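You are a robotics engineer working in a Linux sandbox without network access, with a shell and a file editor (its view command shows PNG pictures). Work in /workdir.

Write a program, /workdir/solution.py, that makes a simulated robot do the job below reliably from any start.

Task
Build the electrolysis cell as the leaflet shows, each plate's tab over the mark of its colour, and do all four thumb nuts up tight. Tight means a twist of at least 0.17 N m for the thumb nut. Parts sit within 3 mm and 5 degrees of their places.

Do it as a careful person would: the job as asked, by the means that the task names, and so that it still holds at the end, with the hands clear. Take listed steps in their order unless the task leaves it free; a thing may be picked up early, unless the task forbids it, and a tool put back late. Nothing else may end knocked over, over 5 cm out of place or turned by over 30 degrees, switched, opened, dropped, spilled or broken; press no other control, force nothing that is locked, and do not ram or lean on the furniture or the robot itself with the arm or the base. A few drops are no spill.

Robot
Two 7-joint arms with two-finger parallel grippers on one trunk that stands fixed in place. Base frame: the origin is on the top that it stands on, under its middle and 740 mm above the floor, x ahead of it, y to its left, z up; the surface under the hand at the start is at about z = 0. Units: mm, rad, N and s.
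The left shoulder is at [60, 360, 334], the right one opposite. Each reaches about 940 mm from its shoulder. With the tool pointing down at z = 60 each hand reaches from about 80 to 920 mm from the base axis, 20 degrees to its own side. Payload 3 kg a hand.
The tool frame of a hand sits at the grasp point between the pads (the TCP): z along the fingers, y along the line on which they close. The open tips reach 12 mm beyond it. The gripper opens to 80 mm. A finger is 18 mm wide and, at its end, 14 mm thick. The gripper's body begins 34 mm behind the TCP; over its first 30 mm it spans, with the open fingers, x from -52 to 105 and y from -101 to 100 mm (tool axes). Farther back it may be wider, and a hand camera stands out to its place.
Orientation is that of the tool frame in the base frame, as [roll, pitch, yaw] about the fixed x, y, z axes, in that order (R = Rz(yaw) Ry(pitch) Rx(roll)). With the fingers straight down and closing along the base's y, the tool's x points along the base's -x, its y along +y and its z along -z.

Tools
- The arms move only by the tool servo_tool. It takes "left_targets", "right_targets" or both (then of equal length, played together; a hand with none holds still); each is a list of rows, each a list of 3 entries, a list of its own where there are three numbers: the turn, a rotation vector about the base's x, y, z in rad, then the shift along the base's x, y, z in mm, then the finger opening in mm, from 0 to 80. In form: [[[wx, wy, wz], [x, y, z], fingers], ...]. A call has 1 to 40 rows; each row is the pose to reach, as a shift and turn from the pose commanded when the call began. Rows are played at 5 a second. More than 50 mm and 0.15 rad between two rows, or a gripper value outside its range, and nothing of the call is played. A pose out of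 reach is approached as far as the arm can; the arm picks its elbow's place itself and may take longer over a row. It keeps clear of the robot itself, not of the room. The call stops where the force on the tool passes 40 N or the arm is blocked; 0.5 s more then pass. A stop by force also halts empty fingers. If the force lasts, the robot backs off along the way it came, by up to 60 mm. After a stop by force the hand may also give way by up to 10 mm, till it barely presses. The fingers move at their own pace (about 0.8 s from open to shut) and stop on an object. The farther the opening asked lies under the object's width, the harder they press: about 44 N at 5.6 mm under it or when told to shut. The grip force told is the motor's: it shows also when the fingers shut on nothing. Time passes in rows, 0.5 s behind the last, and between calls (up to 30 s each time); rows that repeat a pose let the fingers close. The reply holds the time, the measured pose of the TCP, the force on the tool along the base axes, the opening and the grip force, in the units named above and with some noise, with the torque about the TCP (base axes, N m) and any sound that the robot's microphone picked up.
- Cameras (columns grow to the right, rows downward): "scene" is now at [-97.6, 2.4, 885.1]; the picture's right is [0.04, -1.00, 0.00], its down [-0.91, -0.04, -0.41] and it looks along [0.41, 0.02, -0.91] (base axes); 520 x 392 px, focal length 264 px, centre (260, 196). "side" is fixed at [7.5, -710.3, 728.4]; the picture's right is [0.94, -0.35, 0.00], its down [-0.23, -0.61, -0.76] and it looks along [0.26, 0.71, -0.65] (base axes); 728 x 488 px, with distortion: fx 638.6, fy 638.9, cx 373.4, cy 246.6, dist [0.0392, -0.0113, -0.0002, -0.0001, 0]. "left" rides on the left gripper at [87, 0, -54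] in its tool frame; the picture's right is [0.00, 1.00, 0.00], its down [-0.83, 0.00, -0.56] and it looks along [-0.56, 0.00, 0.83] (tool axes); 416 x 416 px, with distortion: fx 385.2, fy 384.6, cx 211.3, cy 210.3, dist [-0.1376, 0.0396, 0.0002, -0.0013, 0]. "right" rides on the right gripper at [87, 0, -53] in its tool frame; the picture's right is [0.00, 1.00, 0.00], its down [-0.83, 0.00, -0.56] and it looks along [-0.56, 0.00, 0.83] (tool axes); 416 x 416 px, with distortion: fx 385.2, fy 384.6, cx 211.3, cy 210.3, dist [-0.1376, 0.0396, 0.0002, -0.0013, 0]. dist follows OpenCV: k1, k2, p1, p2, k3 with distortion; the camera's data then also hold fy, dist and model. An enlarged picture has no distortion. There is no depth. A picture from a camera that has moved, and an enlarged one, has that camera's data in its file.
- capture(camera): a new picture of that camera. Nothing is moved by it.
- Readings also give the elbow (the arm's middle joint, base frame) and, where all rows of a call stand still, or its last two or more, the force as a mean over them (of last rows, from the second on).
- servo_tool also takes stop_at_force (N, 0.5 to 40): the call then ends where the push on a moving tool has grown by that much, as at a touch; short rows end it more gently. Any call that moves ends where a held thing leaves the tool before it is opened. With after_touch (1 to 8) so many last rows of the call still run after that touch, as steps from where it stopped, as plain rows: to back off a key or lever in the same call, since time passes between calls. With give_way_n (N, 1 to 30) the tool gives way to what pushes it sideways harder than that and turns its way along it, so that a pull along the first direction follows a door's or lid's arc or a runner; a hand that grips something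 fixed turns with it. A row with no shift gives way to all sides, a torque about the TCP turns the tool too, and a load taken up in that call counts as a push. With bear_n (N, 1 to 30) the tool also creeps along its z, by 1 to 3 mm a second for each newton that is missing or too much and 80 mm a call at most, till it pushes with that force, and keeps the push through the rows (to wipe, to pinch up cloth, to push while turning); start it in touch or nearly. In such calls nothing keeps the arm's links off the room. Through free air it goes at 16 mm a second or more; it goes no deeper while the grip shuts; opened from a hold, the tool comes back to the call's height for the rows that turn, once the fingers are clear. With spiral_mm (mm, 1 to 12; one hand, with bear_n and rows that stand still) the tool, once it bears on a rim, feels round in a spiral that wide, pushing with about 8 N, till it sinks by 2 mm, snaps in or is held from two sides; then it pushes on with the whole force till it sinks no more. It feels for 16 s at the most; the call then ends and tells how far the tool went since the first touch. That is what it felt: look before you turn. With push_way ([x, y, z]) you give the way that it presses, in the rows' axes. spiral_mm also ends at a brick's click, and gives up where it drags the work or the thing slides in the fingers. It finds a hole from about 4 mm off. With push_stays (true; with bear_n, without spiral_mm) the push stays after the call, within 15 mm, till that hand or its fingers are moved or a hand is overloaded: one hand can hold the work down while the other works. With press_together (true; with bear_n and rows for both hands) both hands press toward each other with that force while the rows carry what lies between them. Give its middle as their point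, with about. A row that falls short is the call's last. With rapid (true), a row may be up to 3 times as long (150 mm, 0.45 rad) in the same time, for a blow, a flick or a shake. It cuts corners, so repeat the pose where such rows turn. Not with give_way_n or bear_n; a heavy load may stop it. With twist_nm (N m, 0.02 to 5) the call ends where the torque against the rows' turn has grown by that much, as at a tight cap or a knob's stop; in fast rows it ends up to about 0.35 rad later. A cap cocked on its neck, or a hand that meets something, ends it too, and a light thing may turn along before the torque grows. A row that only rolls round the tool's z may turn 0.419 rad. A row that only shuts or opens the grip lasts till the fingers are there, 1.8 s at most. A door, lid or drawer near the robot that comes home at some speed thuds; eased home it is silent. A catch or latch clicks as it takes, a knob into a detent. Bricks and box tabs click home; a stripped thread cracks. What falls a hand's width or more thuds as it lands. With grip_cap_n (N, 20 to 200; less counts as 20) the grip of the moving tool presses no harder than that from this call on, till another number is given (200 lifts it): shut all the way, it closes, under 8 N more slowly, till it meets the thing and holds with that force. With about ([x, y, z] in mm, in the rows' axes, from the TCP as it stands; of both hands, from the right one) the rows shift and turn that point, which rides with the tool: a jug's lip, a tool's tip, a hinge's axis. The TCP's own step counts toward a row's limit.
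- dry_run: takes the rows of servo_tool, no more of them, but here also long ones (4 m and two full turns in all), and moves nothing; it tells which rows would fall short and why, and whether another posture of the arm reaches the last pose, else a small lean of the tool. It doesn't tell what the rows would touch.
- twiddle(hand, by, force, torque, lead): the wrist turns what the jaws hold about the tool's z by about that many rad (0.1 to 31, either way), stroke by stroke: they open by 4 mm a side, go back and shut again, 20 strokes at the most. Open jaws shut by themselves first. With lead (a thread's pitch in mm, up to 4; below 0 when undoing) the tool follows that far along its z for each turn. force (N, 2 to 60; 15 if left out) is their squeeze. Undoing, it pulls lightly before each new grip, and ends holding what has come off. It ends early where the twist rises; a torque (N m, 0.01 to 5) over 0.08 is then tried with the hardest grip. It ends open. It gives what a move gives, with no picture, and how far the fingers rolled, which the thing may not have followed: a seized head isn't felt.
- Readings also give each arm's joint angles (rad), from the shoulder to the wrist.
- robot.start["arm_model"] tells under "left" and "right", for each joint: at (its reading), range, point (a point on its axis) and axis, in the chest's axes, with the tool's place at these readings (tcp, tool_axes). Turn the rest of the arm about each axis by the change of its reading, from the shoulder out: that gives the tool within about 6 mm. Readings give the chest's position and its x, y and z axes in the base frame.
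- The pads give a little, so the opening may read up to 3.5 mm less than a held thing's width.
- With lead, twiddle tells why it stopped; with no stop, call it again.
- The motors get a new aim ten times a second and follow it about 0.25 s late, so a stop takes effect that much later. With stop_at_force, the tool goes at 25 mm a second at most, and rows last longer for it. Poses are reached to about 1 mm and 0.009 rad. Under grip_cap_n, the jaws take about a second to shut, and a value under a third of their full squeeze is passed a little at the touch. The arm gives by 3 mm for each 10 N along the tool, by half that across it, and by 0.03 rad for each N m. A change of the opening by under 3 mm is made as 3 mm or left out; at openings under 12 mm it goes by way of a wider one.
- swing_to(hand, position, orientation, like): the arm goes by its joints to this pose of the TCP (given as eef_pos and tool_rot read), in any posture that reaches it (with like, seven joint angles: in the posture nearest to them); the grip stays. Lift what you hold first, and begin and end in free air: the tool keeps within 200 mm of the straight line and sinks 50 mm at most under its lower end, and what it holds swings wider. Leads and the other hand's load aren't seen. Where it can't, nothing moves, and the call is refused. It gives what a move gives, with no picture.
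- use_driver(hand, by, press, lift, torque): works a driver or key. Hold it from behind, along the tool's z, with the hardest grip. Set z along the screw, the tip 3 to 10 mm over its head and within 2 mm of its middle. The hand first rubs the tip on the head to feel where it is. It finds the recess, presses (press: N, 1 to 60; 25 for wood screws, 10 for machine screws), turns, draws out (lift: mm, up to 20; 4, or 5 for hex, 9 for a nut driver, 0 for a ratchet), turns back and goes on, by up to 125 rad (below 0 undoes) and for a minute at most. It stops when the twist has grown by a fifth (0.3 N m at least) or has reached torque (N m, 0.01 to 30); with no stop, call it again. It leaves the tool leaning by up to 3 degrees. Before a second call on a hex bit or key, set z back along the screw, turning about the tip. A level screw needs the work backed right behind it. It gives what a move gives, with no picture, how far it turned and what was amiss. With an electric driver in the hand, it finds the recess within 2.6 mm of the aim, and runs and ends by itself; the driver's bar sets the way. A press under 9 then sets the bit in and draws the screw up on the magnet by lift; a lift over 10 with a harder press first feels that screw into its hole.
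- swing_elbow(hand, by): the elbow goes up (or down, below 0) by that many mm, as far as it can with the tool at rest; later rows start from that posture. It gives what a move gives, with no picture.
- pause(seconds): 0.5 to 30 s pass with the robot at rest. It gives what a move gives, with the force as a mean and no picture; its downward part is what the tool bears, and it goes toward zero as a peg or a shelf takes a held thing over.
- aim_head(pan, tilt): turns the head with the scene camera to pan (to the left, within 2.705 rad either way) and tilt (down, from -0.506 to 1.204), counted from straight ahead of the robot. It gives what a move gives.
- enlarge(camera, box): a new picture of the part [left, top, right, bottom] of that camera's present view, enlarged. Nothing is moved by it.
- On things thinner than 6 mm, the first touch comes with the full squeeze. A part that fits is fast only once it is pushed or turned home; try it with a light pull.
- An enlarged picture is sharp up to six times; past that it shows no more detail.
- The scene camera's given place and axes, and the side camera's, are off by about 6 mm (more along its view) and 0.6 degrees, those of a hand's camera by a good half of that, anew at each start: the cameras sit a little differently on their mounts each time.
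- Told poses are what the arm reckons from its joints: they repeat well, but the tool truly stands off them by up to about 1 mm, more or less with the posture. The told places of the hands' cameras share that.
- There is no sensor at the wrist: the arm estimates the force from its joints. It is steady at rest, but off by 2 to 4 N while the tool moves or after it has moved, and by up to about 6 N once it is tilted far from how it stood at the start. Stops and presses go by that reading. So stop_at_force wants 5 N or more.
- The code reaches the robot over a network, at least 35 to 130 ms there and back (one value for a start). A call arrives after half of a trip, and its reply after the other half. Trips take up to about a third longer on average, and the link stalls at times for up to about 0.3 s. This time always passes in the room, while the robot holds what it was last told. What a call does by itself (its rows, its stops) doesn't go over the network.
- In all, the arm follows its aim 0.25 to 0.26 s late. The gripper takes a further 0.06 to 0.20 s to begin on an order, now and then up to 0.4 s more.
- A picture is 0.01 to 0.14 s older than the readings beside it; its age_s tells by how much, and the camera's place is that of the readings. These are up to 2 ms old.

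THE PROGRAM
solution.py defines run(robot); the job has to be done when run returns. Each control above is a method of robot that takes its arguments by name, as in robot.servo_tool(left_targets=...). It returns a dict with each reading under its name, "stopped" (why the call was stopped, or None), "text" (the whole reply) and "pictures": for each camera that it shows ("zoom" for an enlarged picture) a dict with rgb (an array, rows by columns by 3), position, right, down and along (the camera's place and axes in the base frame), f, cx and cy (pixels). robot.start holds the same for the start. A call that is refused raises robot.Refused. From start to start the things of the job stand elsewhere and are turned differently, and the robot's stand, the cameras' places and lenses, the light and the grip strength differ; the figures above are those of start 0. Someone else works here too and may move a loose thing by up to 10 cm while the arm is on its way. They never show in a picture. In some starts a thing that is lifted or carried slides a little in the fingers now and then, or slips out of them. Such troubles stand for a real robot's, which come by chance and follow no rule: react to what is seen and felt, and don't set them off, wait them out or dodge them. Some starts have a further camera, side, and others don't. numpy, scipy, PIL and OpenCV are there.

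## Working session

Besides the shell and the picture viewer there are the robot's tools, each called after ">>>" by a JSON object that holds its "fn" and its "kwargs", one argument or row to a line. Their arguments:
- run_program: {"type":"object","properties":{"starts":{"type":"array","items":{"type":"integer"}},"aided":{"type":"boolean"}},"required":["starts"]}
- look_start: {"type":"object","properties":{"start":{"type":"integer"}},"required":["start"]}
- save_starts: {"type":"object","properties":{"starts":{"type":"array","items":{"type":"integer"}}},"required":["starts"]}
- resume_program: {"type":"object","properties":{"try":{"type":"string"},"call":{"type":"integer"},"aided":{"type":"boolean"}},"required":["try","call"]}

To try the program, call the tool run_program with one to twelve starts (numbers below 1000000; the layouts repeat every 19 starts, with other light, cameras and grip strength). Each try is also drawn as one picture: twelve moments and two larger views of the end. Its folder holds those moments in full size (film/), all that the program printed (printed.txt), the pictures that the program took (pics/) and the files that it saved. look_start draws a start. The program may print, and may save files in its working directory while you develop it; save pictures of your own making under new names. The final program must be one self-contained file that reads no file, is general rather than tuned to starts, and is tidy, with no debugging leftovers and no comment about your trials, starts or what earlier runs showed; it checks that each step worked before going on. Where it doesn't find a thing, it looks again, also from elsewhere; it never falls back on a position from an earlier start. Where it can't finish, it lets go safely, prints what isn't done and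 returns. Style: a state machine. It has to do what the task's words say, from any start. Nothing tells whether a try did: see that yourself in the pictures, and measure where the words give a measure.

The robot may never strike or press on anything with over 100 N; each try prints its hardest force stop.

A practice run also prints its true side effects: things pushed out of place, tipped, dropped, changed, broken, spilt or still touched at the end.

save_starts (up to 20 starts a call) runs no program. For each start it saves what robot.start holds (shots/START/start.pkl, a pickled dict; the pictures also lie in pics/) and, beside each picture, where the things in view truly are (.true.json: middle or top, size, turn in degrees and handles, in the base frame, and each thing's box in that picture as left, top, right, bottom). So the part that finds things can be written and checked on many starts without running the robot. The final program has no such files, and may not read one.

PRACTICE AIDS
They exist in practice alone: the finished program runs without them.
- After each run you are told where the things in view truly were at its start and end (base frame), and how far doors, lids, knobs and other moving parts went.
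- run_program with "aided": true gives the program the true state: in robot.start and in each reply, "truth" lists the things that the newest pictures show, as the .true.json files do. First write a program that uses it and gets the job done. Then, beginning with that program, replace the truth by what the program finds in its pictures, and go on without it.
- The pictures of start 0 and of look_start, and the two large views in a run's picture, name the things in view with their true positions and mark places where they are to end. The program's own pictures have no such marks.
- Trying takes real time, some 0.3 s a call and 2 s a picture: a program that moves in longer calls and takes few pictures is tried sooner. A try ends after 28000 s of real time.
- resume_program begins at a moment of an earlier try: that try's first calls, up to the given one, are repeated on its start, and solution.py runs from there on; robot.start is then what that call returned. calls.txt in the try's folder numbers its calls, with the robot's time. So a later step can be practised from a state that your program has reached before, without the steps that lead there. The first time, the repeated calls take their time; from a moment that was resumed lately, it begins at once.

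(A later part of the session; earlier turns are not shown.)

View /workdir/v/a.png

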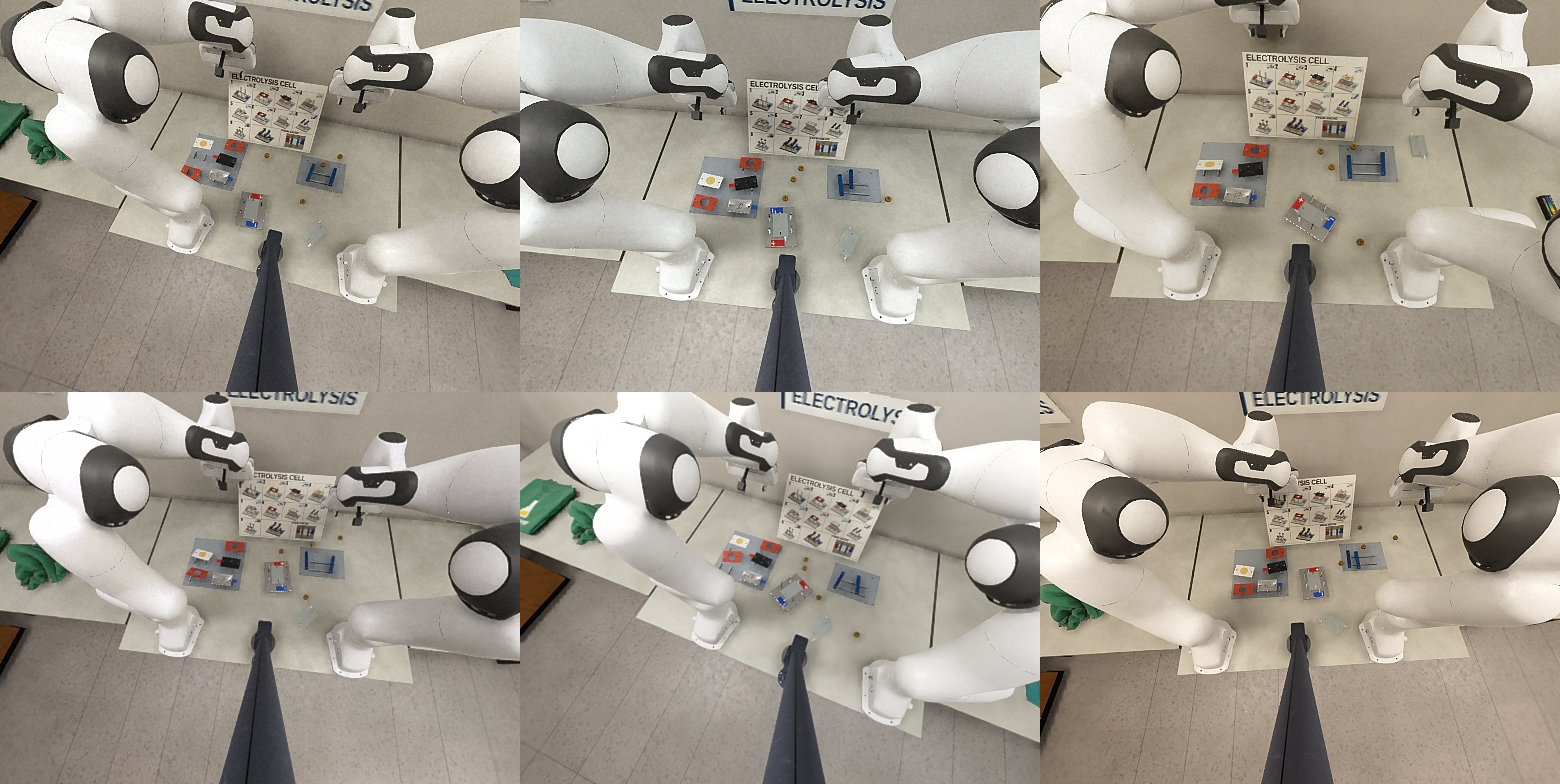

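```bash
cd /workdir; ls; ls dev; cat dev/m0_head.py; cat dev/m1_body.py
```

```text
dev
pics
runs
shots
solution.py
start0
v
an3.py
an4.py
an5.py
an6.py
e1.py
e2.py
e3.py
e4.py
kin0.py
m0_head.py
m1_body.py
mont.py
par3.pkl
t1.py
v0.py
xlib.py
"""Builds the electrolysis cell: five sheets, the top block, two clamp bars and four thumb nuts.

The head camera finds things roughly. The hand cameras, calibrated on the cell's coloured marks,
fit edge models of the parts before each grip, in the grip, and after each part is put on.
Lengths are in mm, angles in rad; a pose is a 4 x 4 matrix in the base frame.
"""
import itertools
import math
from dataclasses import dataclass, field

import cv2
import numpy as np
from scipy.spatial.transform import Rotation

HANDS = ("left", "right")
OTHER = {"left": "right", "right": "left"}


class Trouble(Exception):
    """A step did not work out; the state machine decides what to try next."""


# ---------------------------------------------------------------- poses

def pose(shift=(0, 0, 0), turn=(0, 0, 0)):
    """The pose with this position and rotation vector."""
    T = np.eye(4)
    T[:3, :3] = Rotation.from_rotvec(np.array(turn, float)).as_matrix()
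    T[:3, 3] = shift
    return T


def flat(x, y, z, yaw):
    return pose((x, y, z), (0, 0, yaw))


def moved(T, shift):
    """T shifted along the base axes."""
    return pose(shift) @ T


def inverse(T):
    return np.linalg.inv(T)


def carry(T, points):
    return np.asarray(points, float) @ T[:3, :3].T + T[:3, 3]


def turn_of(R):
    return Rotation.from_matrix(R[:3, :3]).as_rotvec()


def yaw_of(T):
    return math.atan2(T[1, 0], T[0, 0])


def tilt_of(T):
    return math.acos(min(1.0, abs(T[2, 2])))


def apart(A, B):
    """The distance and the angle between two poses."""
    return np.linalg.norm(A[:3, 3] - B[:3, 3]), np.linalg.norm(turn_of(A @ inverse(B)))


def between(A, B, share):
    T = pose(turn=share * turn_of(B @ inverse(A))) @ A
    T[:3, 3] = A[:3, 3] + share * (B[:3, 3] - A[:3, 3])
    return T


DOWN = pose(turn=(math.pi, 0, 0))
HALF_TURN = pose(turn=(0, 0, math.pi))


# ---------------------------------------------------------------- the arms
# The right arm is modelled; the left one is its mirror image.

LINKS = ((0, 333, 0), (0, 0, -1), (0, 316, 1), (82.5, 0, 1), (-82.5, 384, -1), (0, 0, 1), (88, 0, 1))
FOOT = np.array([60.0, -360.0, 1.0])
TOOL_LENGTH = 207.0
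JOINT_SIGN = np.array([1, 1, 1, -1, 1, -1, 1.0])
JOINT_ZERO = np.array([0, 0, 0, 0, 0, math.pi, math.pi])
JOINT_LOW = np.array([-2.86, -1.725, -2.86, 0.11, -2.86, -0.57, -3.645])
JOINT_HIGH = np.array([2.86, 1.725, 2.86, 3.035, 2.86, 3.12, 2.075])
MIRROR = {"right": np.eye(4), "left": np.diag([1.0, -1, 1, 1])}
PARKED = np.array([-1.8, 0.05, 0, 2.4, 0, 0.7, -0.8])

# Spheres that cover an arm: link, centre in the link's frame, radius.
SPHERES = np.array(
    [(0, 0, 0, 40, 78), (0, 0, 0, 90, 72), (0, -85, 0, 50, 70),
     (1, 0, 0, -190, 60), (1, 0, 0, -130, 60), (1, 0, -35, -70, 60), (1, 0, -30, 0, 60), (1, 0, -70, 0, 60),
     (2, 0, 0, 30, 60), (2, 0, 0, 70, 60), (2, 0, -70, 35, 60), (2, 0, -120, 0, 60), (2, 0, -170, 0, 60),
     (3, 0, 0, -100, 58), (3, 40, 30, -40, 56), (3, 82, 60, 0, 55), (3, 82, 20, 0, 55),
     (4, 0, 0, 20, 55), (4, 0, 0, 60, 55), (4, -45, 45, 30, 56), (4, -82, 100, 0, 58),
     (5, 0, 0, -230, 58), (5, 0, 35, -180, 50), (5, 0, 75, -130, 32), (5, 0, 82, -80, 34),
     (5, 0, 50, 0, 52), (5, 0, 70, 0, 50), (6, 0, 0, 0, 52), (6, 88, 32, 0, 48), (6, 88, -10, 0, 48),
     (7, 0, 0, -140, 47), (7, 0, -65, -122, 28), (7, 87, 0, -54, 22), (7, 55, 0, -75, 22), (7, -20, 0, -70, 32)]
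    + [(7, 0, y, z, 33) for y in (-68, -34, 0, 34, 68) for z in (-66, -80)], float)
SPHERE_LINK = SPHERES[:, 0].astype(int)
RADII = SPHERES[:, 4]
UPPER, LOWER = SPHERE_LINK <= 2, SPHERE_LINK >= 5
MOVING = SPHERE_LINK >= 3
# The post that carries the head leans back from the origin.
POST = np.array([(-8, 0, 20, 48), (-5, 0, 60, 30)] + [(-25 - 0.17 * z, 0, z, 30) for z in range(100, 900, 40)], float)
BODY_MARGIN = 31.0
FINGERTIPS = np.array([(x, y, 12.0) for x in (-48, 48) for y in (-56, 56)])


def link_step(i, angle):
    a, d, sin_twist = LINKS[i]
    cos_twist = 1 - abs(sin_twist)
    c, s = np.cos(angle), np.sin(angle)
    zero = np.zeros_like(c)
    rows = [[c, -s, zero, zero + a],
            [s * cos_twist, c * cos_twist, zero - sin_twist, zero - d * sin_twist],
            [s * sin_twist, c * sin_twist, zero + cos_twist, zero + d * cos_twist],
            [zero, zero, zero, zero + 1]]
    return np.moveaxis(np.array(rows), -1, 0)


def link_frames(q):
    """The right arm's eight frames, the last one at the TCP, for each row of joint angles."""
    q = np.atleast_2d(q) * JOINT_SIGN + JOINT_ZERO
    frames = [np.tile(pose(FOOT), (len(q), 1, 1))]
    for i in range(7):
        frames.append(frames[-1] @ link_step(i, q[:, i]))
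    frames[7][:, :3, 3] += TOOL_LENGTH * frames[7][:, :3, 2]
    return np.stack(frames, 1)


def tool_poses(hand, q):
    return MIRROR[hand] @ link_frames(q)[:, 7] @ MIRROR[hand]


def sphere_centres(hand, q):
    frames = link_frames(q)[:, SPHERE_LINK]
    centres = np.einsum("nkij,kj->nki", frames[..., :3, :3], SPHERES[:, 1:4]) + frames[..., :3, 3]
    return centres @ MIRROR[hand][:3, :3]


def postures(hand, T):
    """Joint angles that give the tool pose T, in closed form for a sweep of the last joint."""
    T = MIRROR[hand] @ T @ MIRROR[hand]
    q7 = np.linspace(JOINT_LOW[6], JOINT_HIGH[6], 150) + JOINT_ZERO[6]
    R6 = T[:3, :3] @ link_step(6, q7)[:, :3, :3].transpose(0, 2, 1)
    to_shoulder = FOOT + (0, 0, 333) - (T[:3, 3] - TOOL_LENGTH * T[:3, 2] - 88 * R6[:, :, 0])
    upper, fore = math.hypot(82.5, 316), math.hypot(82.5, 384)
    cos_elbow = (upper ** 2 + fore ** 2 - (to_shoulder ** 2).sum(1)) / (2 * upper * fore)
    q4 = np.arccos(np.clip(cos_elbow, -1, 1)) - math.pi - math.atan2(82.5, 316) - math.atan2(82.5, 384)
    vx = 82.5 - 82.5 * np.cos(q4) - 316 * np.sin(q4)
    vy = 82.5 * np.sin(q4) - 316 * np.cos(q4) - 384
    v6 = np.einsum("nij,ni->nj", R6, to_shoulder)
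    good = np.flatnonzero((abs(cos_elbow) < 0.995) & (abs(v6[:, 2]) < abs(vx)))
    q5 = np.arcsin(v6[good, 2] / vx[good])
    q5 = np.concatenate([q5, math.pi - q5])
    q4, q7, R6, vx, vy, v6 = (a[np.tile(good, 2)] for a in (q4, q7, R6, vx, vy, v6))
    q6 = np.arctan2(vy, vx * np.cos(q5)) - np.arctan2(v6[:, 1], v6[:, 0])
    R3 = R6 @ (link_step(3, q4) @ link_step(4, q5) @ link_step(5, q6))[:, :3, :3].transpose(0, 2, 1)
    q = np.concatenate([
        np.stack([np.arctan2(s * R3[:, 1, 2], s * R3[:, 0, 2]), s * np.arccos(np.clip(R3[:, 2, 2], -1, 1)),
                  np.arctan2(s * R3[:, 2, 1], -s * R3[:, 2, 0]), q4, q5, q6, q7], 1) for s in (1, -1)])
    middle = (JOINT_LOW + JOINT_HIGH) / 2
    q = ((q - JOINT_ZERO) * JOINT_SIGN - middle + math.pi) % math.tau - math.pi + middle
    return q[((q > JOINT_LOW) & (q < JOINT_HIGH)).all(1) & (abs(q[:, 2]) < 2.0)]


def follow(hand, q, goal):
    """The postures along a straight move from q to the pose goal, or None if it falls short."""
    start = link_frames(q)[0, 7]
    goal = MIRROR[hand] @ goal @ MIRROR[hand]
    distance, angle = apart(start, goal)
    steps = max(1, math.ceil(distance / 25), math.ceil(angle / 0.15))
    path, q = [], np.array(q, float)
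    for step in range(1, steps + 1):
        aim = between(start, goal, step / steps)
        for _ in range(12):
            frames = link_frames(q)[0]
            tool = frames[7]
            error = np.r_[aim[:3, 3] - tool[:3, 3], 300 * turn_of(aim[:3, :3] @ tool[:3, :3].T)]
            if np.linalg.norm(error) < 0.5:
                break
            axes = frames[1:, :3, 2] * JOINT_SIGN[:, None]
            J = np.c_[np.cross(axes, tool[:3, 3] - frames[1:, :3, 3]), 300 * axes].T
            for _ in range(2):
                change = J.T @ np.linalg.solve(J @ J.T + 25 * np.eye(6), error)
                J = J * ~(((q >= JOINT_HIGH) & (change > 0)) | ((q <= JOINT_LOW) & (change < 0)))
            q = np.clip(q + change, JOINT_LOW, JOINT_HIGH)
        else:
            return None
        path.append(q)


def gaps(centres, radii, others, other_radii):
    """The least gap between two sets of spheres, for each posture."""
    squares = ((centres ** 2).sum(-1)[..., None] + (others ** 2).sum(-1)[..., None, :]
               - 2 * centres @ np.swapaxes(others, -1, -2))
    return (np.sqrt(np.maximum(squares, 0)) - radii[:, None] - other_radii).min((1, 2))


def off_slab(points, T, half):
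    """How far points lie outside a box with the pose T and these half sizes."""
    d = abs((points - T[:3, 3]) @ T[:3, :3]) - half
    return np.linalg.norm(np.maximum(d, 0), axis=-1) + np.minimum(d.max(-1), 0)


LEAFLET_HALF = np.array([210.0, 96.5, 132.5])


class Room:
    """What the arms have to keep clear of. The leaflet's y axis points to the wall behind it."""

    def __init__(self):
        self.leaflet = None
        self.cell = None

    def off_leaflet(self, points):
        local = (points - self.leaflet[:3, 3]) @ self.leaflet[:3, :3]
        slope = np.array([0, -LEAFLET_HALF[2], LEAFLET_HALF[1]]) / math.hypot(*LEAFLET_HALF[1:])
        stand = np.maximum(off_slab(points, self.leaflet, LEAFLET_HALF), local @ slope - 3)
        return np.minimum(stand, self.leaflet[0, 3] + LEAFLET_HALF[1] + 25 - points[..., 0])

    def clearance(self, hand, q, other=PARKED, travelling=False):
        """The room to spare for each posture; below 0 the posture is too close to something."""
        centres = sphere_centres(hand, q)
        moving, radii = centres[:, MOVING], RADII[MOVING]
        spare = [gaps(centres[:, LOWER], RADII[LOWER], centres[:, UPPER], RADII[UPPER]) - BODY_MARGIN,
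                 gaps(moving, radii, sphere_centres(OTHER[hand], other)[0], RADII) - BODY_MARGIN,
                 gaps(moving, radii, POST[:, :3], POST[:, 3]) - BODY_MARGIN]
        arm = SPHERE_LINK[MOVING] < 7
        spare.append((moving[:, arm, 2] - radii[arm]).min(1) - 50)
        if travelling:
            tools = tool_poses(hand, q)
            tips = FINGERTIPS @ tools[:, :3, :3].transpose(0, 2, 1) + tools[:, None, :3, 3]
            moving, radii = np.concatenate([moving, tips], 1), np.r_[radii, np.zeros(len(FINGERTIPS))]
            spare.append((moving[..., 2] - radii).min(1) - 55)
            if self.cell is not None:
                body = off_slab(moving, self.cell @ pose((0, 0, 45)), np.array([75, 55, 45])) - radii
                spare.append(body.min(1) - 12)
        if self.leaflet is not None:
            spare.append((self.off_leaflet(moving) - radii).min(1) - (25 if travelling else 12))
        return np.min(spare, 0)

    def posture(self, hand, T, near=None, travelling=False):
        """The best clear posture for the tool pose T and its cost, or (None, inf)."""
        q = postures(hand, T)
        if len(q) == 0:
            return None, math.inf
        spare = self.clearance(hand, q, travelling=travelling)
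        slack = np.minimum(q - JOINT_LOW, JOINT_HIGH - q)
        cost = (np.maximum(0, 1 - slack / (0.3, 0.3, 0.3, 0.12, 0.3, 0.3, 0.45)) ** 2).sum(1) * 2
        cost += 2.5 * np.maximum(0, 1 - spare / 25) + 0.25 * q[:, 2] ** 2 + 0.4 * q[:, 4] ** 2
        if near is not None:
            cost += 0.12 * abs(q - near).sum(1)
        cost[spare < 0] = math.inf
        best = cost.argmin()
        return (q[best], cost[best]) if cost[best] < math.inf else (None, math.inf)

    def leg_clear(self, hand, a, b, other):
        """Whether the joints can go straight from a to b, no closer to anything than at the ends."""
        q = np.linspace(a, b, 3 + int(abs(b - a).max() / 0.06))
        tools = tool_poses(hand, q)[:, :3, 3]
        chord = np.linspace(tools[0], tools[-1], 30)
        if np.linalg.norm(tools[:, None] - chord, axis=2).min(1).max() > 160:
            return False
        if tools[:, 2].min() < min(tools[0, 2], tools[-1, 2]) - 35:
            return False
        spare = self.clearance(hand, q, other, travelling=True)
        return spare.min() >= min(0, spare[0], spare[-1]) - 1.5

    def route(self, hand, start, goal, other):
        """The postures to swing through from start to goal: the shortest chain of clear legs."""
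        if self.leg_clear(hand, start, goal, other):
            return [goal]
        stops = [start, goal]
        for end in (start, goal):
            tool = tool_poses(hand, end)[0]
            outward = tool[:3, 3] - MIRROR[hand][:3, :3] @ FOOT
            outward *= (1, 1, 0) / np.linalg.norm(outward[:2])
            for out, up in ((0, 90), (90, 70), (-70, 130)):
                path = follow(hand, end, moved(tool, out * outward + (0, 0, up)))
                if path is not None:
                    stops.append(path[-1])
        for q1, q7 in itertools.product((-1.2, -0.5, 0.1, 0.6, 1.0), (start[6], goal[6])):
            stops.append(np.array([q1, -0.15, 0, 2.2, 0, 1.1, q7]))
        stops = np.array(stops)
        usable = self.clearance(hand, stops, other, travelling=True) > 5
        usable[:2] = True
        stops = stops[usable]
        length = abs(stops[:, None] - stops).max(2) + 0.2 * abs(stops[:, None] - stops).sum(2) + 0.8
        frontier, seen = [(0.0, [0])], set()
        while frontier:
            frontier.sort(key=lambda entry: entry[0] + length[entry[1][-1], 1] * (entry[1][-1] != 1))
            so_far, chain = frontier.pop(0)
            last = chain[-1]
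            if last in seen or (len(chain) > 1 and not self.leg_clear(hand, stops[chain[-2]], stops[last], other)):
                continue
            if last == 1:
                return list(stops[chain[1:]])
            seen.add(last)
            frontier += [(so_far + length[last, n], chain + [n]) for n in range(len(stops)) if n not in seen]
        raise Trouble(f"the {hand} arm has no clear way")
```

```bash
cd /workdir; cat dev/xlib.py; cat dev/v0.py; cat dev/mont.py; cat solution.py | tail -60; ls runs shots shots/0 shots/0/pics
```

```text
import numpy as np, cv2, pickle, math
from scipy.spatial.transform import Rotation as Rot
def down(yaw): return Rot.from_euler('xyz',[math.pi,0,yaw]).as_matrix()
class Rec:
    def __init__(s,robot):
        s.r=robot; s.log=[]; s.last=robot.start; s.n=0
        s.cmd={h:s.pose(h) for h in('left','right')}; s.open={h:robot.start[h+'_gripper_width'] for h in('left','right')}
        s.log.append(('start',{},robot.start))
    def pose(s,h): return np.array(s.last[h+'_eef_pos'],float),Rot.from_euler('xyz',s.last[h+'_tool_rot']).as_matrix()
    def call(s,name,tag='',**k):
        r=getattr(s.r,name)(**k); s.n+=1
        if 'left_eef_pos' in r: s.last=r
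        s.log.append((name,dict(k,tag=tag),r)); return r
    def save(s): pickle.dump(s.log,open('log.pkl','wb'))
    def move(s,h,p=None,R=None,o=None,v=45,w=0.14,hold=0,turn=None,quiet=False,**k):
        p0,R0=s.cmd[h]
        p=p0 if p is None else np.array(p,float); R=R0 if R is None else R
        if o is not None: s.open[h]=o
        rv=Rot.from_matrix(R@R0.T).as_rotvec()
        if turn is not None: rv=np.array([0,0,turn]); R=Rot.from_rotvec(rv).as_matrix()@R0
        n=max(1,math.ceil(np.linalg.norm(p-p0)/v),math.ceil(np.linalg.norm(rv)/w))
        rows=[[(rv*t).tolist(),((p-p0)*t).tolist(),s.open[h]] for t in list(np.arange(1,n+1)/n)+[1]*hold]
        r=s.call('servo_tool',**{h+'_targets':rows},**k)
        s.cmd[h]=(p,R)
        pm,Rm=s.pose(h)
        if not quiet: print(s.n,h,'to',p.round(1),'err',(pm-p).round(1),(Rot.from_matrix(Rm@R.T).as_rotvec()*1e3).round(0),'F',r[h+'_wrist_force'],'w',r[h+'_gripper_width'],r[h+'_gripper_force'],r['stopped'] or '', np.round(r[h+'_joint angles'],2))
        if r['stopped']: s.cmd[h]=(pm,Rm)
        return r
    def cap(s,c,tag=''): return s.call('capture',tag=tag,camera=c)
    def zoom(s,c,box,tag=''): return s.call('enlarge',tag=tag,camera=c,box=box)
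    def look(s,h,target,yaw,dist,o=None,tilt=0,**k):
        R=down(yaw)@Rot.from_rotvec([0,tilt,0]).as_matrix()
        c=np.array([87,0,-53.5])+dist*np.array([-.562,0,.827])
        return s.move(h,np.array(target)-R@c,R,o,**k)
def extra(r): return [l for l in r['text'].split('\n') if not l.startswith(('left_','right_','chest','head','clock','truth'))]
import numpy as np, cv2, math
from scipy.spatial.transform import Rotation as Rot
from scipy.optimize import least_squares
def rv(v): return Rot.from_rotvec(v).as_matrix()
class V:
    def __init__(s,pic):
        s.rgb=pic['rgb']; s.p0=np.array(pic['position'],float); A=np.array([pic['right'],pic['down'],pic['along']],float).T
        u,_,w=np.linalg.svd(A); s.R0=u@w; s.f=np.array([pic['f'],pic.get('fy',pic['f'])]); s.c=np.array([pic['cx'],pic['cy']])-.5; s.d=np.array(pic.get('dist',np.zeros(5)),float)
        s.img=cv2.GaussianBlur(s.rgb.astype(np.float32),(0,0),.6); s.fix(np.zeros(6))
    def fix(s,e): s.p=s.p0+s.R0@e[:3]; s.R=s.R0@rv(e[3:]); return s
    def pr(s,P):
        Q=(np.asarray(P,float)-s.p)@s.R; x=Q[...,0]/Q[...,2]; y=Q[...,1]/Q[...,2]; r=x*x+y*y; k1,k2,p1,p2,k3=s.d
        g=1+r*(k1+r*(k2+r*k3))
        return np.stack([x*g+2*p1*x*y+p2*(r+2*x*x),y*g+p1*(r+2*y*y)+2*p2*x*y],-1)*s.f+s.c
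    def ortho(s,o,ax,ay,w,h,res):
        X,Y=np.meshgrid(np.arange(-w,w,res),np.arange(-h,h,res)); uv=s.pr(np.array(o)+X[...,None]*ax+Y[...,None]*ay).astype(np.float32)
        return cv2.remap(s.rgb,uv[...,0],uv[...,1],cv2.INTER_CUBIC)
    def ray(s,uv):
        K=np.array([[s.f[0],0,s.c[0]],[0,s.f[1],s.c[1]],[0,0,1]]); xy=cv2.undistortPointsIter(np.array(uv,float).reshape(-1,1,2),K,s.d,None,None,(3,30,1e-9)).reshape(-1,2)
        return np.c_[xy,np.ones(len(xy))]@s.R.T
    def pl(s,uv,z):
        d=s.ray(uv); return s.p+d*((z-s.p[2])/d[:,2])[:,None]
def line(a,b,n=None):
    a,b=np.array(a,float),np.array(b,float); n=n or 14; t=np.linspace(.08,.92,n)[:,None]
    return np.c_[a+(b-a)*t,np.tile((b-a)/np.linalg.norm(b-a),(n,1))]
def rect(x0,x1,y0,y1,z,n=None): 
    c=[(x0,y0,z),(x1,y0,z),(x1,y1,z),(x0,y1,z)]; return np.vstack([line(c[i],c[(i+1)%4],n) for i in range(4)])
def circ(x,y,z,r,n=16):
    a=np.arange(n)*2*np.pi/n; return np.c_[x+r*np.cos(a),y+r*np.sin(a),np.full(n,z),-np.sin(a),np.cos(a),0*a]
def posed(E,p,R): return np.c_[E[:,:3]@R.T+p,E[:,3:]@R.T]
def match(v,E,r):
    u=v.pr(E[:,:3]); t=v.pr(E[:,:3]+.1*E[:,3:])-u; t/=np.linalg.norm(t,axis=1)[:,None]; n=np.c_[-t[:,1],t[:,0]]
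    s=np.arange(-r-1,r+1.01,.5); pr=0
    for k in(-1,0,1):
        m=(u[:,None]+s[None,:,None]*n[:,None]+k*t[:,None]).astype(np.float32); pr=pr+cv2.remap(v.img,m[...,0],m[...,1],cv2.INTER_LINEAR)/3
    g=np.linalg.norm(pr[:,2:]-pr[:,:-2],axis=2); s=s[1:-1]
    pk=(g[:,1:-1]>=g[:,2:])&(g[:,1:-1]>g[:,:-2]); sc=g[:,1:-1]*pk*np.exp(-.5*(s[1:-1]/r)**2); i=sc.argmax(1)+1; a=np.arange(len(i))
    l,c,h=g[a,i-1],g[a,i],g[a,i+1]; d=s[i]+.5*np.clip(.5*(l-h)/np.minimum(l-2*c+h,-1e-6),-1,1)
    H,W=v.rgb.shape[:2]; ok=(sc.max(1)>6)&(u[:,0]>3)&(u[:,0]<W-4)&(u[:,1]>3)&(u[:,1]<H-4)
    return u+d[:,None]*n,n,ok
def fit(views,model,par,free,radii=(8,6,4,3,2,2,1.5)):
    par=dict(par)
    for r in radii:
        def setv(pp):
            e=np.array([pp.get('e%d'%i,0) for i in range(6)])
            for v in views: v.fix(e)
        setv(par); ms=[match(v,model(par,v),r) for v in views]
        def res(x):
            pp=dict(par,**dict(zip(free,x))); setv(pp)
            return np.concatenate([((v.pr(model(pp,v)[:,:3])-u)*n).sum(1)[ok] for v,(u,n,ok) in zip(views,ms)]+[[pp.get('e%d'%i,0)/(30 if i<3 else .02) for i in range(6)]]*20)
        o=least_squares(res,[par.get(k,0) for k in free],loss='cauchy',f_scale=max(.25,r/6),x_scale='jac')
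        par.update(zip(free,o.x)); rr=res(o.x)
    print('rms',np.median(abs(rr))*1.48,len(rr),{k:round(float(par[k]),4 if k in('e3','e4','e5','yaw') else 2) for k in free})
    return par
def draw(v,E,k=2):
    im=cv2.resize(v.rgb[:,:,::-1],None,fx=k,fy=k,interpolation=cv2.INTER_CUBIC)
    for u in v.pr(E[:,:3]): cv2.circle(im,tuple(int(x) for x in np.round(((u+.5)*k-.5)*8)),8,(0,255,0),-1,cv2.LINE_AA,3)
    return im
import sys,cv2,numpy as np
def mont(ims,cols,w,out,labels=None):
    T=[]
    for i,im in enumerate(ims):
        im=cv2.resize(im,(w,int(round(im.shape[0]*w/im.shape[1]))),interpolation=cv2.INTER_AREA if w<im.shape[1] else cv2.INTER_CUBIC)
        if labels: cv2.putText(im,str(labels[i]),(4,16),0,0.5,(0,0,0),3);cv2.putText(im,str(labels[i]),(4,16),0,0.5,(0,255,255),1)
        T.append(im)
    h=max(t.shape[0] for t in T)
    T=[np.pad(t,((0,h-t.shape[0]),(0,0),(0,0))) for t in T]
    while len(T)%cols: T.append(T[0]*0)
    cv2.imwrite(out,np.vstack([np.hstack(T[i:i+cols]) for i in range(0,len(T),cols)]))
if __name__=='__main__':
    f=sys.argv[4:]
    mont([cv2.imread(x) for x in f],int(sys.argv[2]),int(sys.argv[3]),'/workdir/v/'+sys.argv[1]+'.png',[x.split('/')[-1][:-4] for x in f])
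def frames(h,q):
    q=np.atleast_2d(q)*SIGN[h]+ZERO
    T=np.tile(np.eye(4),(len(q),1,1)); T[:,:3,3]=FOOT[h]; out=[T]
    for i in range(7):
        T=T@link(i,q[:,i]); out.append(T)
    T[:,:3,3]+=207*T[:,:3,2]
    return np.stack(out,1)
def fk(h,q):
    T=frames(h,q)[0,7]; return T[:3,3],T[:3,:3]
def ik(h,p,R,n=120):
    q7=np.linspace(LO[6],HI[6],n)*SIGN[h][6]+ZERO[6]
    R6=R@link(6,q7)[:,:3,:3].transpose(0,2,1)
    V=FOOT[h]+[0,0,333]-(p-207*R[:,2]-88*R6[:,:,0])
    a,b=math.hypot(82.5,316),math.hypot(82.5,384)
    c=(a*a+b*b-(V*V).sum(1))/(2*a*b); ok=abs(c)<1
    q4=np.arccos(np.clip(c,-1,1))-math.pi-math.atan2(82.5,316)-math.atan2(82.5,384)
    vx=-82.5*np.cos(q4)-316*np.sin(q4)+82.5; vy=82.5*np.sin(q4)-316*np.cos(q4)-384
    V6=np.einsum('nij,ni->nj',R6,V); s=V6[:,2]/vx; ok&=abs(s)<1
    q7,R6,q4,vx,vy,V6,s=[np.concatenate([x[ok]]*2) for x in(q7,R6,q4,vx,vy,V6,s)]
    q5=np.arcsin(s); m=len(q5)//2; q5[m:]=math.pi-q5[m:]
    q6=np.arctan2(vy,vx*np.cos(q5))-np.arctan2(V6[:,1],V6[:,0])
    R3=R6@(link(3,q4)@link(4,q5)@link(5,q6))[:,:3,:3].transpose(0,2,1)
    out=[]
    for f in(1,-1):
        out.append(np.stack([np.arctan2(f*R3[:,1,2],f*R3[:,0,2]),f*np.arccos(np.clip(R3[:,2,2],-1,1)),np.arctan2(f*R3[:,2,1],-f*R3[:,2,0]),q4,q5,q6,q7],1))
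    q=(np.concatenate(out)-ZERO)*SIGN[h]; mid=(LO+HI)/2
    q=(q-mid+math.pi)%(2*math.pi)-math.pi+mid
    return q[((q>=LO-1e-6)&(q<=HI+1e-6)).all(1)]
def run(robot):
    x=Rec(robot)
    def swing(h,p,R):
        q=ik(h,np.array(p,float),R); c=np.abs(q-x.last[h+'_joint angles']).sum(1)+2*abs(q[:,2])
        r=x.call('swing_to',hand=h,position=list(map(float,p)),orientation=Rot.from_matrix(R).as_euler('xyz').tolist(),like=q[c.argmin()].tolist())
        x.cmd[h]=(np.array(p,float),R); print(h,np.round(r[h+'_joint angles'],2),q[c.argmin()].round(2))
    S=robot.start['pictures']['scene']
    def zoomat(p,half,tag):
        d=np.array(p)-S['position']; u=S['cx']+S['f']*d@S['right']/(d@S['along']); v=S['cy']+S['f']*d@S['down']/(d@S['along'])
        x.zoom('scene',[int(u-half*1.33),int(v-half),int(u+half*1.33),int(v+half)],tag)
    def look(h,t,yaw,dist,tag,tilt=0):
        R=down(yaw)@Rot.from_rotvec([0,tilt,0]).as_matrix(); c=np.array([87,0,-53.5])+dist*np.array([-.562,0,.827])
        swing(h,np.array(t)-R@c,R); x.cap(h,tag)
    try:
        x.move('left',[450,300,380]); x.move('right',[450,-450,350])
        p=np.array([330,40,520.]); d=p-S['position']; d/=np.linalg.norm(d)
        y=np.cross(d,[0,0,1]); y/=np.linalg.norm(y); R=np.c_[d,y,np.cross(d,y)]
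        print(R.round(2))
        for RR in (R@Rot.from_rotvec([0,0,np.pi]).as_matrix(),R@Rot.from_rotvec([0,0,np.pi-1.0]).as_matrix()):
            swing('left',p,RR); x.move('left',o=56,hold=2); zoomat(p,33,'finger')
        x.move('left',o=80,hold=2)
        swing('left',[400,200,300],down(np.pi))
        for yaw in (np.pi,np.pi+1,np.pi-1): look('left',[238,20,30],yaw,230,'base')
        look('left',[330,210,20],np.pi/2,240,'plates'); look('left',[350,210,20],np.pi,240,'plates',-.3);look('left',[330,210,20],-np.pi/2,240,'plates')
        look('left',[345,342,20],np.pi,240,'mem',-.3); look('left',[261,337,20],0,240,'gas',-.3); look('left',[459,220,20],np.pi,200,'gas');look('left',[459,220,20],np.pi/2,200,'gas')
        look('left',[350,270,4],np.pi,480,'tray',-.3)
        swing('left',[350,600,350],down(np.pi+.7))
        for yaw in (np.pi,np.pi+1,np.pi-1): look('right',[238,20,30],yaw,230,'base')
        look('right',[420,-260,20],np.pi,240,'bars',-.2);look('right',[420,-260,20],np.pi+1.5,240,'bars');look('right',[420,-260,4],np.pi,350,'tray2',-.3)
        look('right',[141,-165,9],0,300,'block',.2)
        look('right',[0,0,50],0.6,380,'post',.3); look('right',[0,0,50],-.1,380,'post',.3)
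    finally: x.save()
runs:
002_start0
003_start0
004_start0
005_start0
006_start0

shots:
0
1
10
11
12
13
14
15
16
17
18
2
3
4
5
6
7
8
9

shots/0:
pics
start.pkl

shots/0/pics:
000_left.json
000_left.png
000_left.true.json
000_right.json
000_right.png
000_right.true.json
000_scene.json
000_scene.png
000_scene.true.json
000_side.json
000_side.png
000_side.true.json
```

View /workdir/start0/pics/000_scene.png

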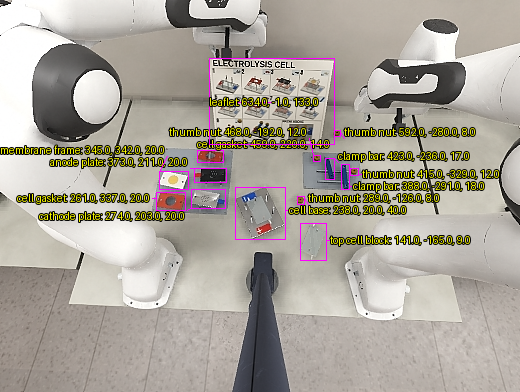

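```bash
cd /workdir; cat shots/0/pics/000_scene.true.json | head -c 5000; ls runs/006_start0/pics runs/002_start0/pics v
```

```text
{"time_s": 0.0, "things": [{"name": "cell base", "centre": [238.0, 20.0, 40.0], "size": [160.0, 120.0, 80.0], "yaw": 27.0, "tilt": 0, "foot_top_z": [0.0, 80.0], "box": [235, 187, 285, 239]}, {"name": "cell gasket", "centre": [261.0, 337.0, 20.0], "size": [92.0, 56.0, 3.0], "yaw": -95.0, "tilt": 0, "foot_top_z": [18.0, 21.0], "box": [156, 192, 185, 210]}, {"name": "anode plate", "centre": [373.0, 211.0, 20.0], "size": [116.0, 56.0, 3.0], "yaw": -86.0, "tilt": 0, "foot_top_z": [18.0, 21.0], "box": [194, 168, 226, 182]}, {"name": "membrane frame", "centre": [345.0, 342.0, 20.0], "size": [92.0, 56.0, 4.0], "yaw": -100.0, "tilt": 0, "foot_top_z": [18.0, 22.0], "box": [159, 171, 188, 189]}, {"name": "cathode plate", "centre": [274.0, 203.0, 20.0], "size": [116.0, 56.0, 3.0], "yaw": -99.0, "tilt": 0, "foot_top_z": [18.0, 21.0], "box": [191, 189, 225, 208]}, {"name": "cell gasket", "centre": [459.0, 220.0, 14.0], "size": [92.0, 56.0, 3.0], "yaw": -96.0, "tilt": 17, "foot_top_z": [4.0, 24.0], "box": [197, 150, 223, 162]}, {"name": "top cell block", "centre": [141.0, -165.0, 9.0], "size": [122.0, 56.0, 18.0], "yaw": 157.0, "tilt": 0, "foot_top_z": [0.0, 18.0], "box": [300, 223, 326, 260]}, {"name": "clamp bar", "centre": [423.0, -236.0, 17.0], "size": [16.0, 100.0, 8.0], "yaw": -85.0, "tilt": 10, "foot_top_z": [4.0, 29.0], "box": [325, 158, 334, 179]}, {"name": "clamp bar", "centre": [388.0, -291.0, 18.0], "size": [16.0, 100.0, 8.0], "yaw": -89.0, "tilt": 0, "foot_top_z": [14.0, 22.0], "box": [341, 164, 349, 189]}, {"name": "thumb nut", "centre": [289.0, -126.0, 8.0], "size": [22.0, 22.0, 15.0], "yaw": -18.0, "tilt": 0, "foot_top_z": [0.0, 15.0], "box":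 [297, 196, 304, 204]}, {"name": "thumb nut", "centre": [592.0, -280.0, 8.0], "size": [22.0, 22.0, 15.0], "yaw": 4.0, "tilt": 0, "foot_top_z": [0.0, 15.0], "box": [334, 130, 340, 136]}, {"name": "thumb nut", "centre": [468.0, -192.0, 12.0], "size": [22.0, 22.0, 15.0], "yaw": 135.0, "tilt": 0, "foot_top_z": [4.0, 19.0], "box": [313, 155, 320, 161]}, {"name": "thumb nut", "centre": [415.0, -329.0, 12.0], "size": [22.0, 22.0, 15.0], "yaw": 168.0, "tilt": 0, "foot_top_z": [4.0, 19.0], "box": [350, 168, 358, 175]}, {"name": "leaflet", "centre": [634.0, -1.0, 133.0], "size": [420.0, 193.0, 265.0], "yaw": -89.0, "tilt": 0, "foot_top_z": [0.0, 265.0], "box": [209, 58, 334, 144]}]}runs/002_start0/pics:
000_left.json
000_left.png
000_right.json
000_right.png
000_scene.json
000_scene.png
000_side.json
000_side.png
001_zoom.json
001_zoom.png
002_zoom.json
002_zoom.png
003_zoom.json
003_zoom.png
004_zoom.json
004_zoom.png
005_zoom.json
005_zoom.png
006_zoom.json
006_zoom.png
007_zoom.json
007_zoom.png
008_zoom.json
008_zoom.png
009_zoom.json
009_zoom.png
010_zoom.json
010_zoom.png
011_zoom.json
011_zoom.png

runs/006_start0/pics:
000_left.json
000_left.png
000_right.json
000_right.png
000_scene.json
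000_scene.png
000_side.json
000_side.png
006_zoom.json
006_zoom.png
010_zoom.json
010_zoom.png
015_left.json
015_left.png
017_left.json
017_left.png
020_left.json
020_left.png
022_left.json
022_left.png
025_left.json
025_left.png
028_left.json
028_left.png
031_left.json
031_left.png
033_left.json
033_left.png
036_left.json
036_left.png
038_left.json
038_left.png

v:
a.png
b.png
c.png
```

```bash
cd /workdir; ls runs/006_start0/pics/*.png | tail -30; python3 dev/mont.py a 4 416 runs/006_start0/pics/0{15,22,25,28,31,33,36,38}_left.png; ls runs/003_start0/pics/*.png | wc -l
```

```text
runs/006_start0/pics/000_left.png
runs/006_start0/pics/000_right.png
runs/006_start0/pics/000_scene.png
runs/006_start0/pics/000_side.png
runs/006_start0/pics/006_zoom.png
runs/006_start0/pics/010_zoom.png
runs/006_start0/pics/015_left.png
runs/006_start0/pics/017_left.png
runs/006_start0/pics/020_left.png
runs/006_start0/pics/022_left.png
runs/006_start0/pics/025_left.png
runs/006_start0/pics/028_left.png
runs/006_start0/pics/031_left.png
runs/006_start0/pics/033_left.png
runs/006_start0/pics/036_left.png
runs/006_start0/pics/038_left.png
27
```

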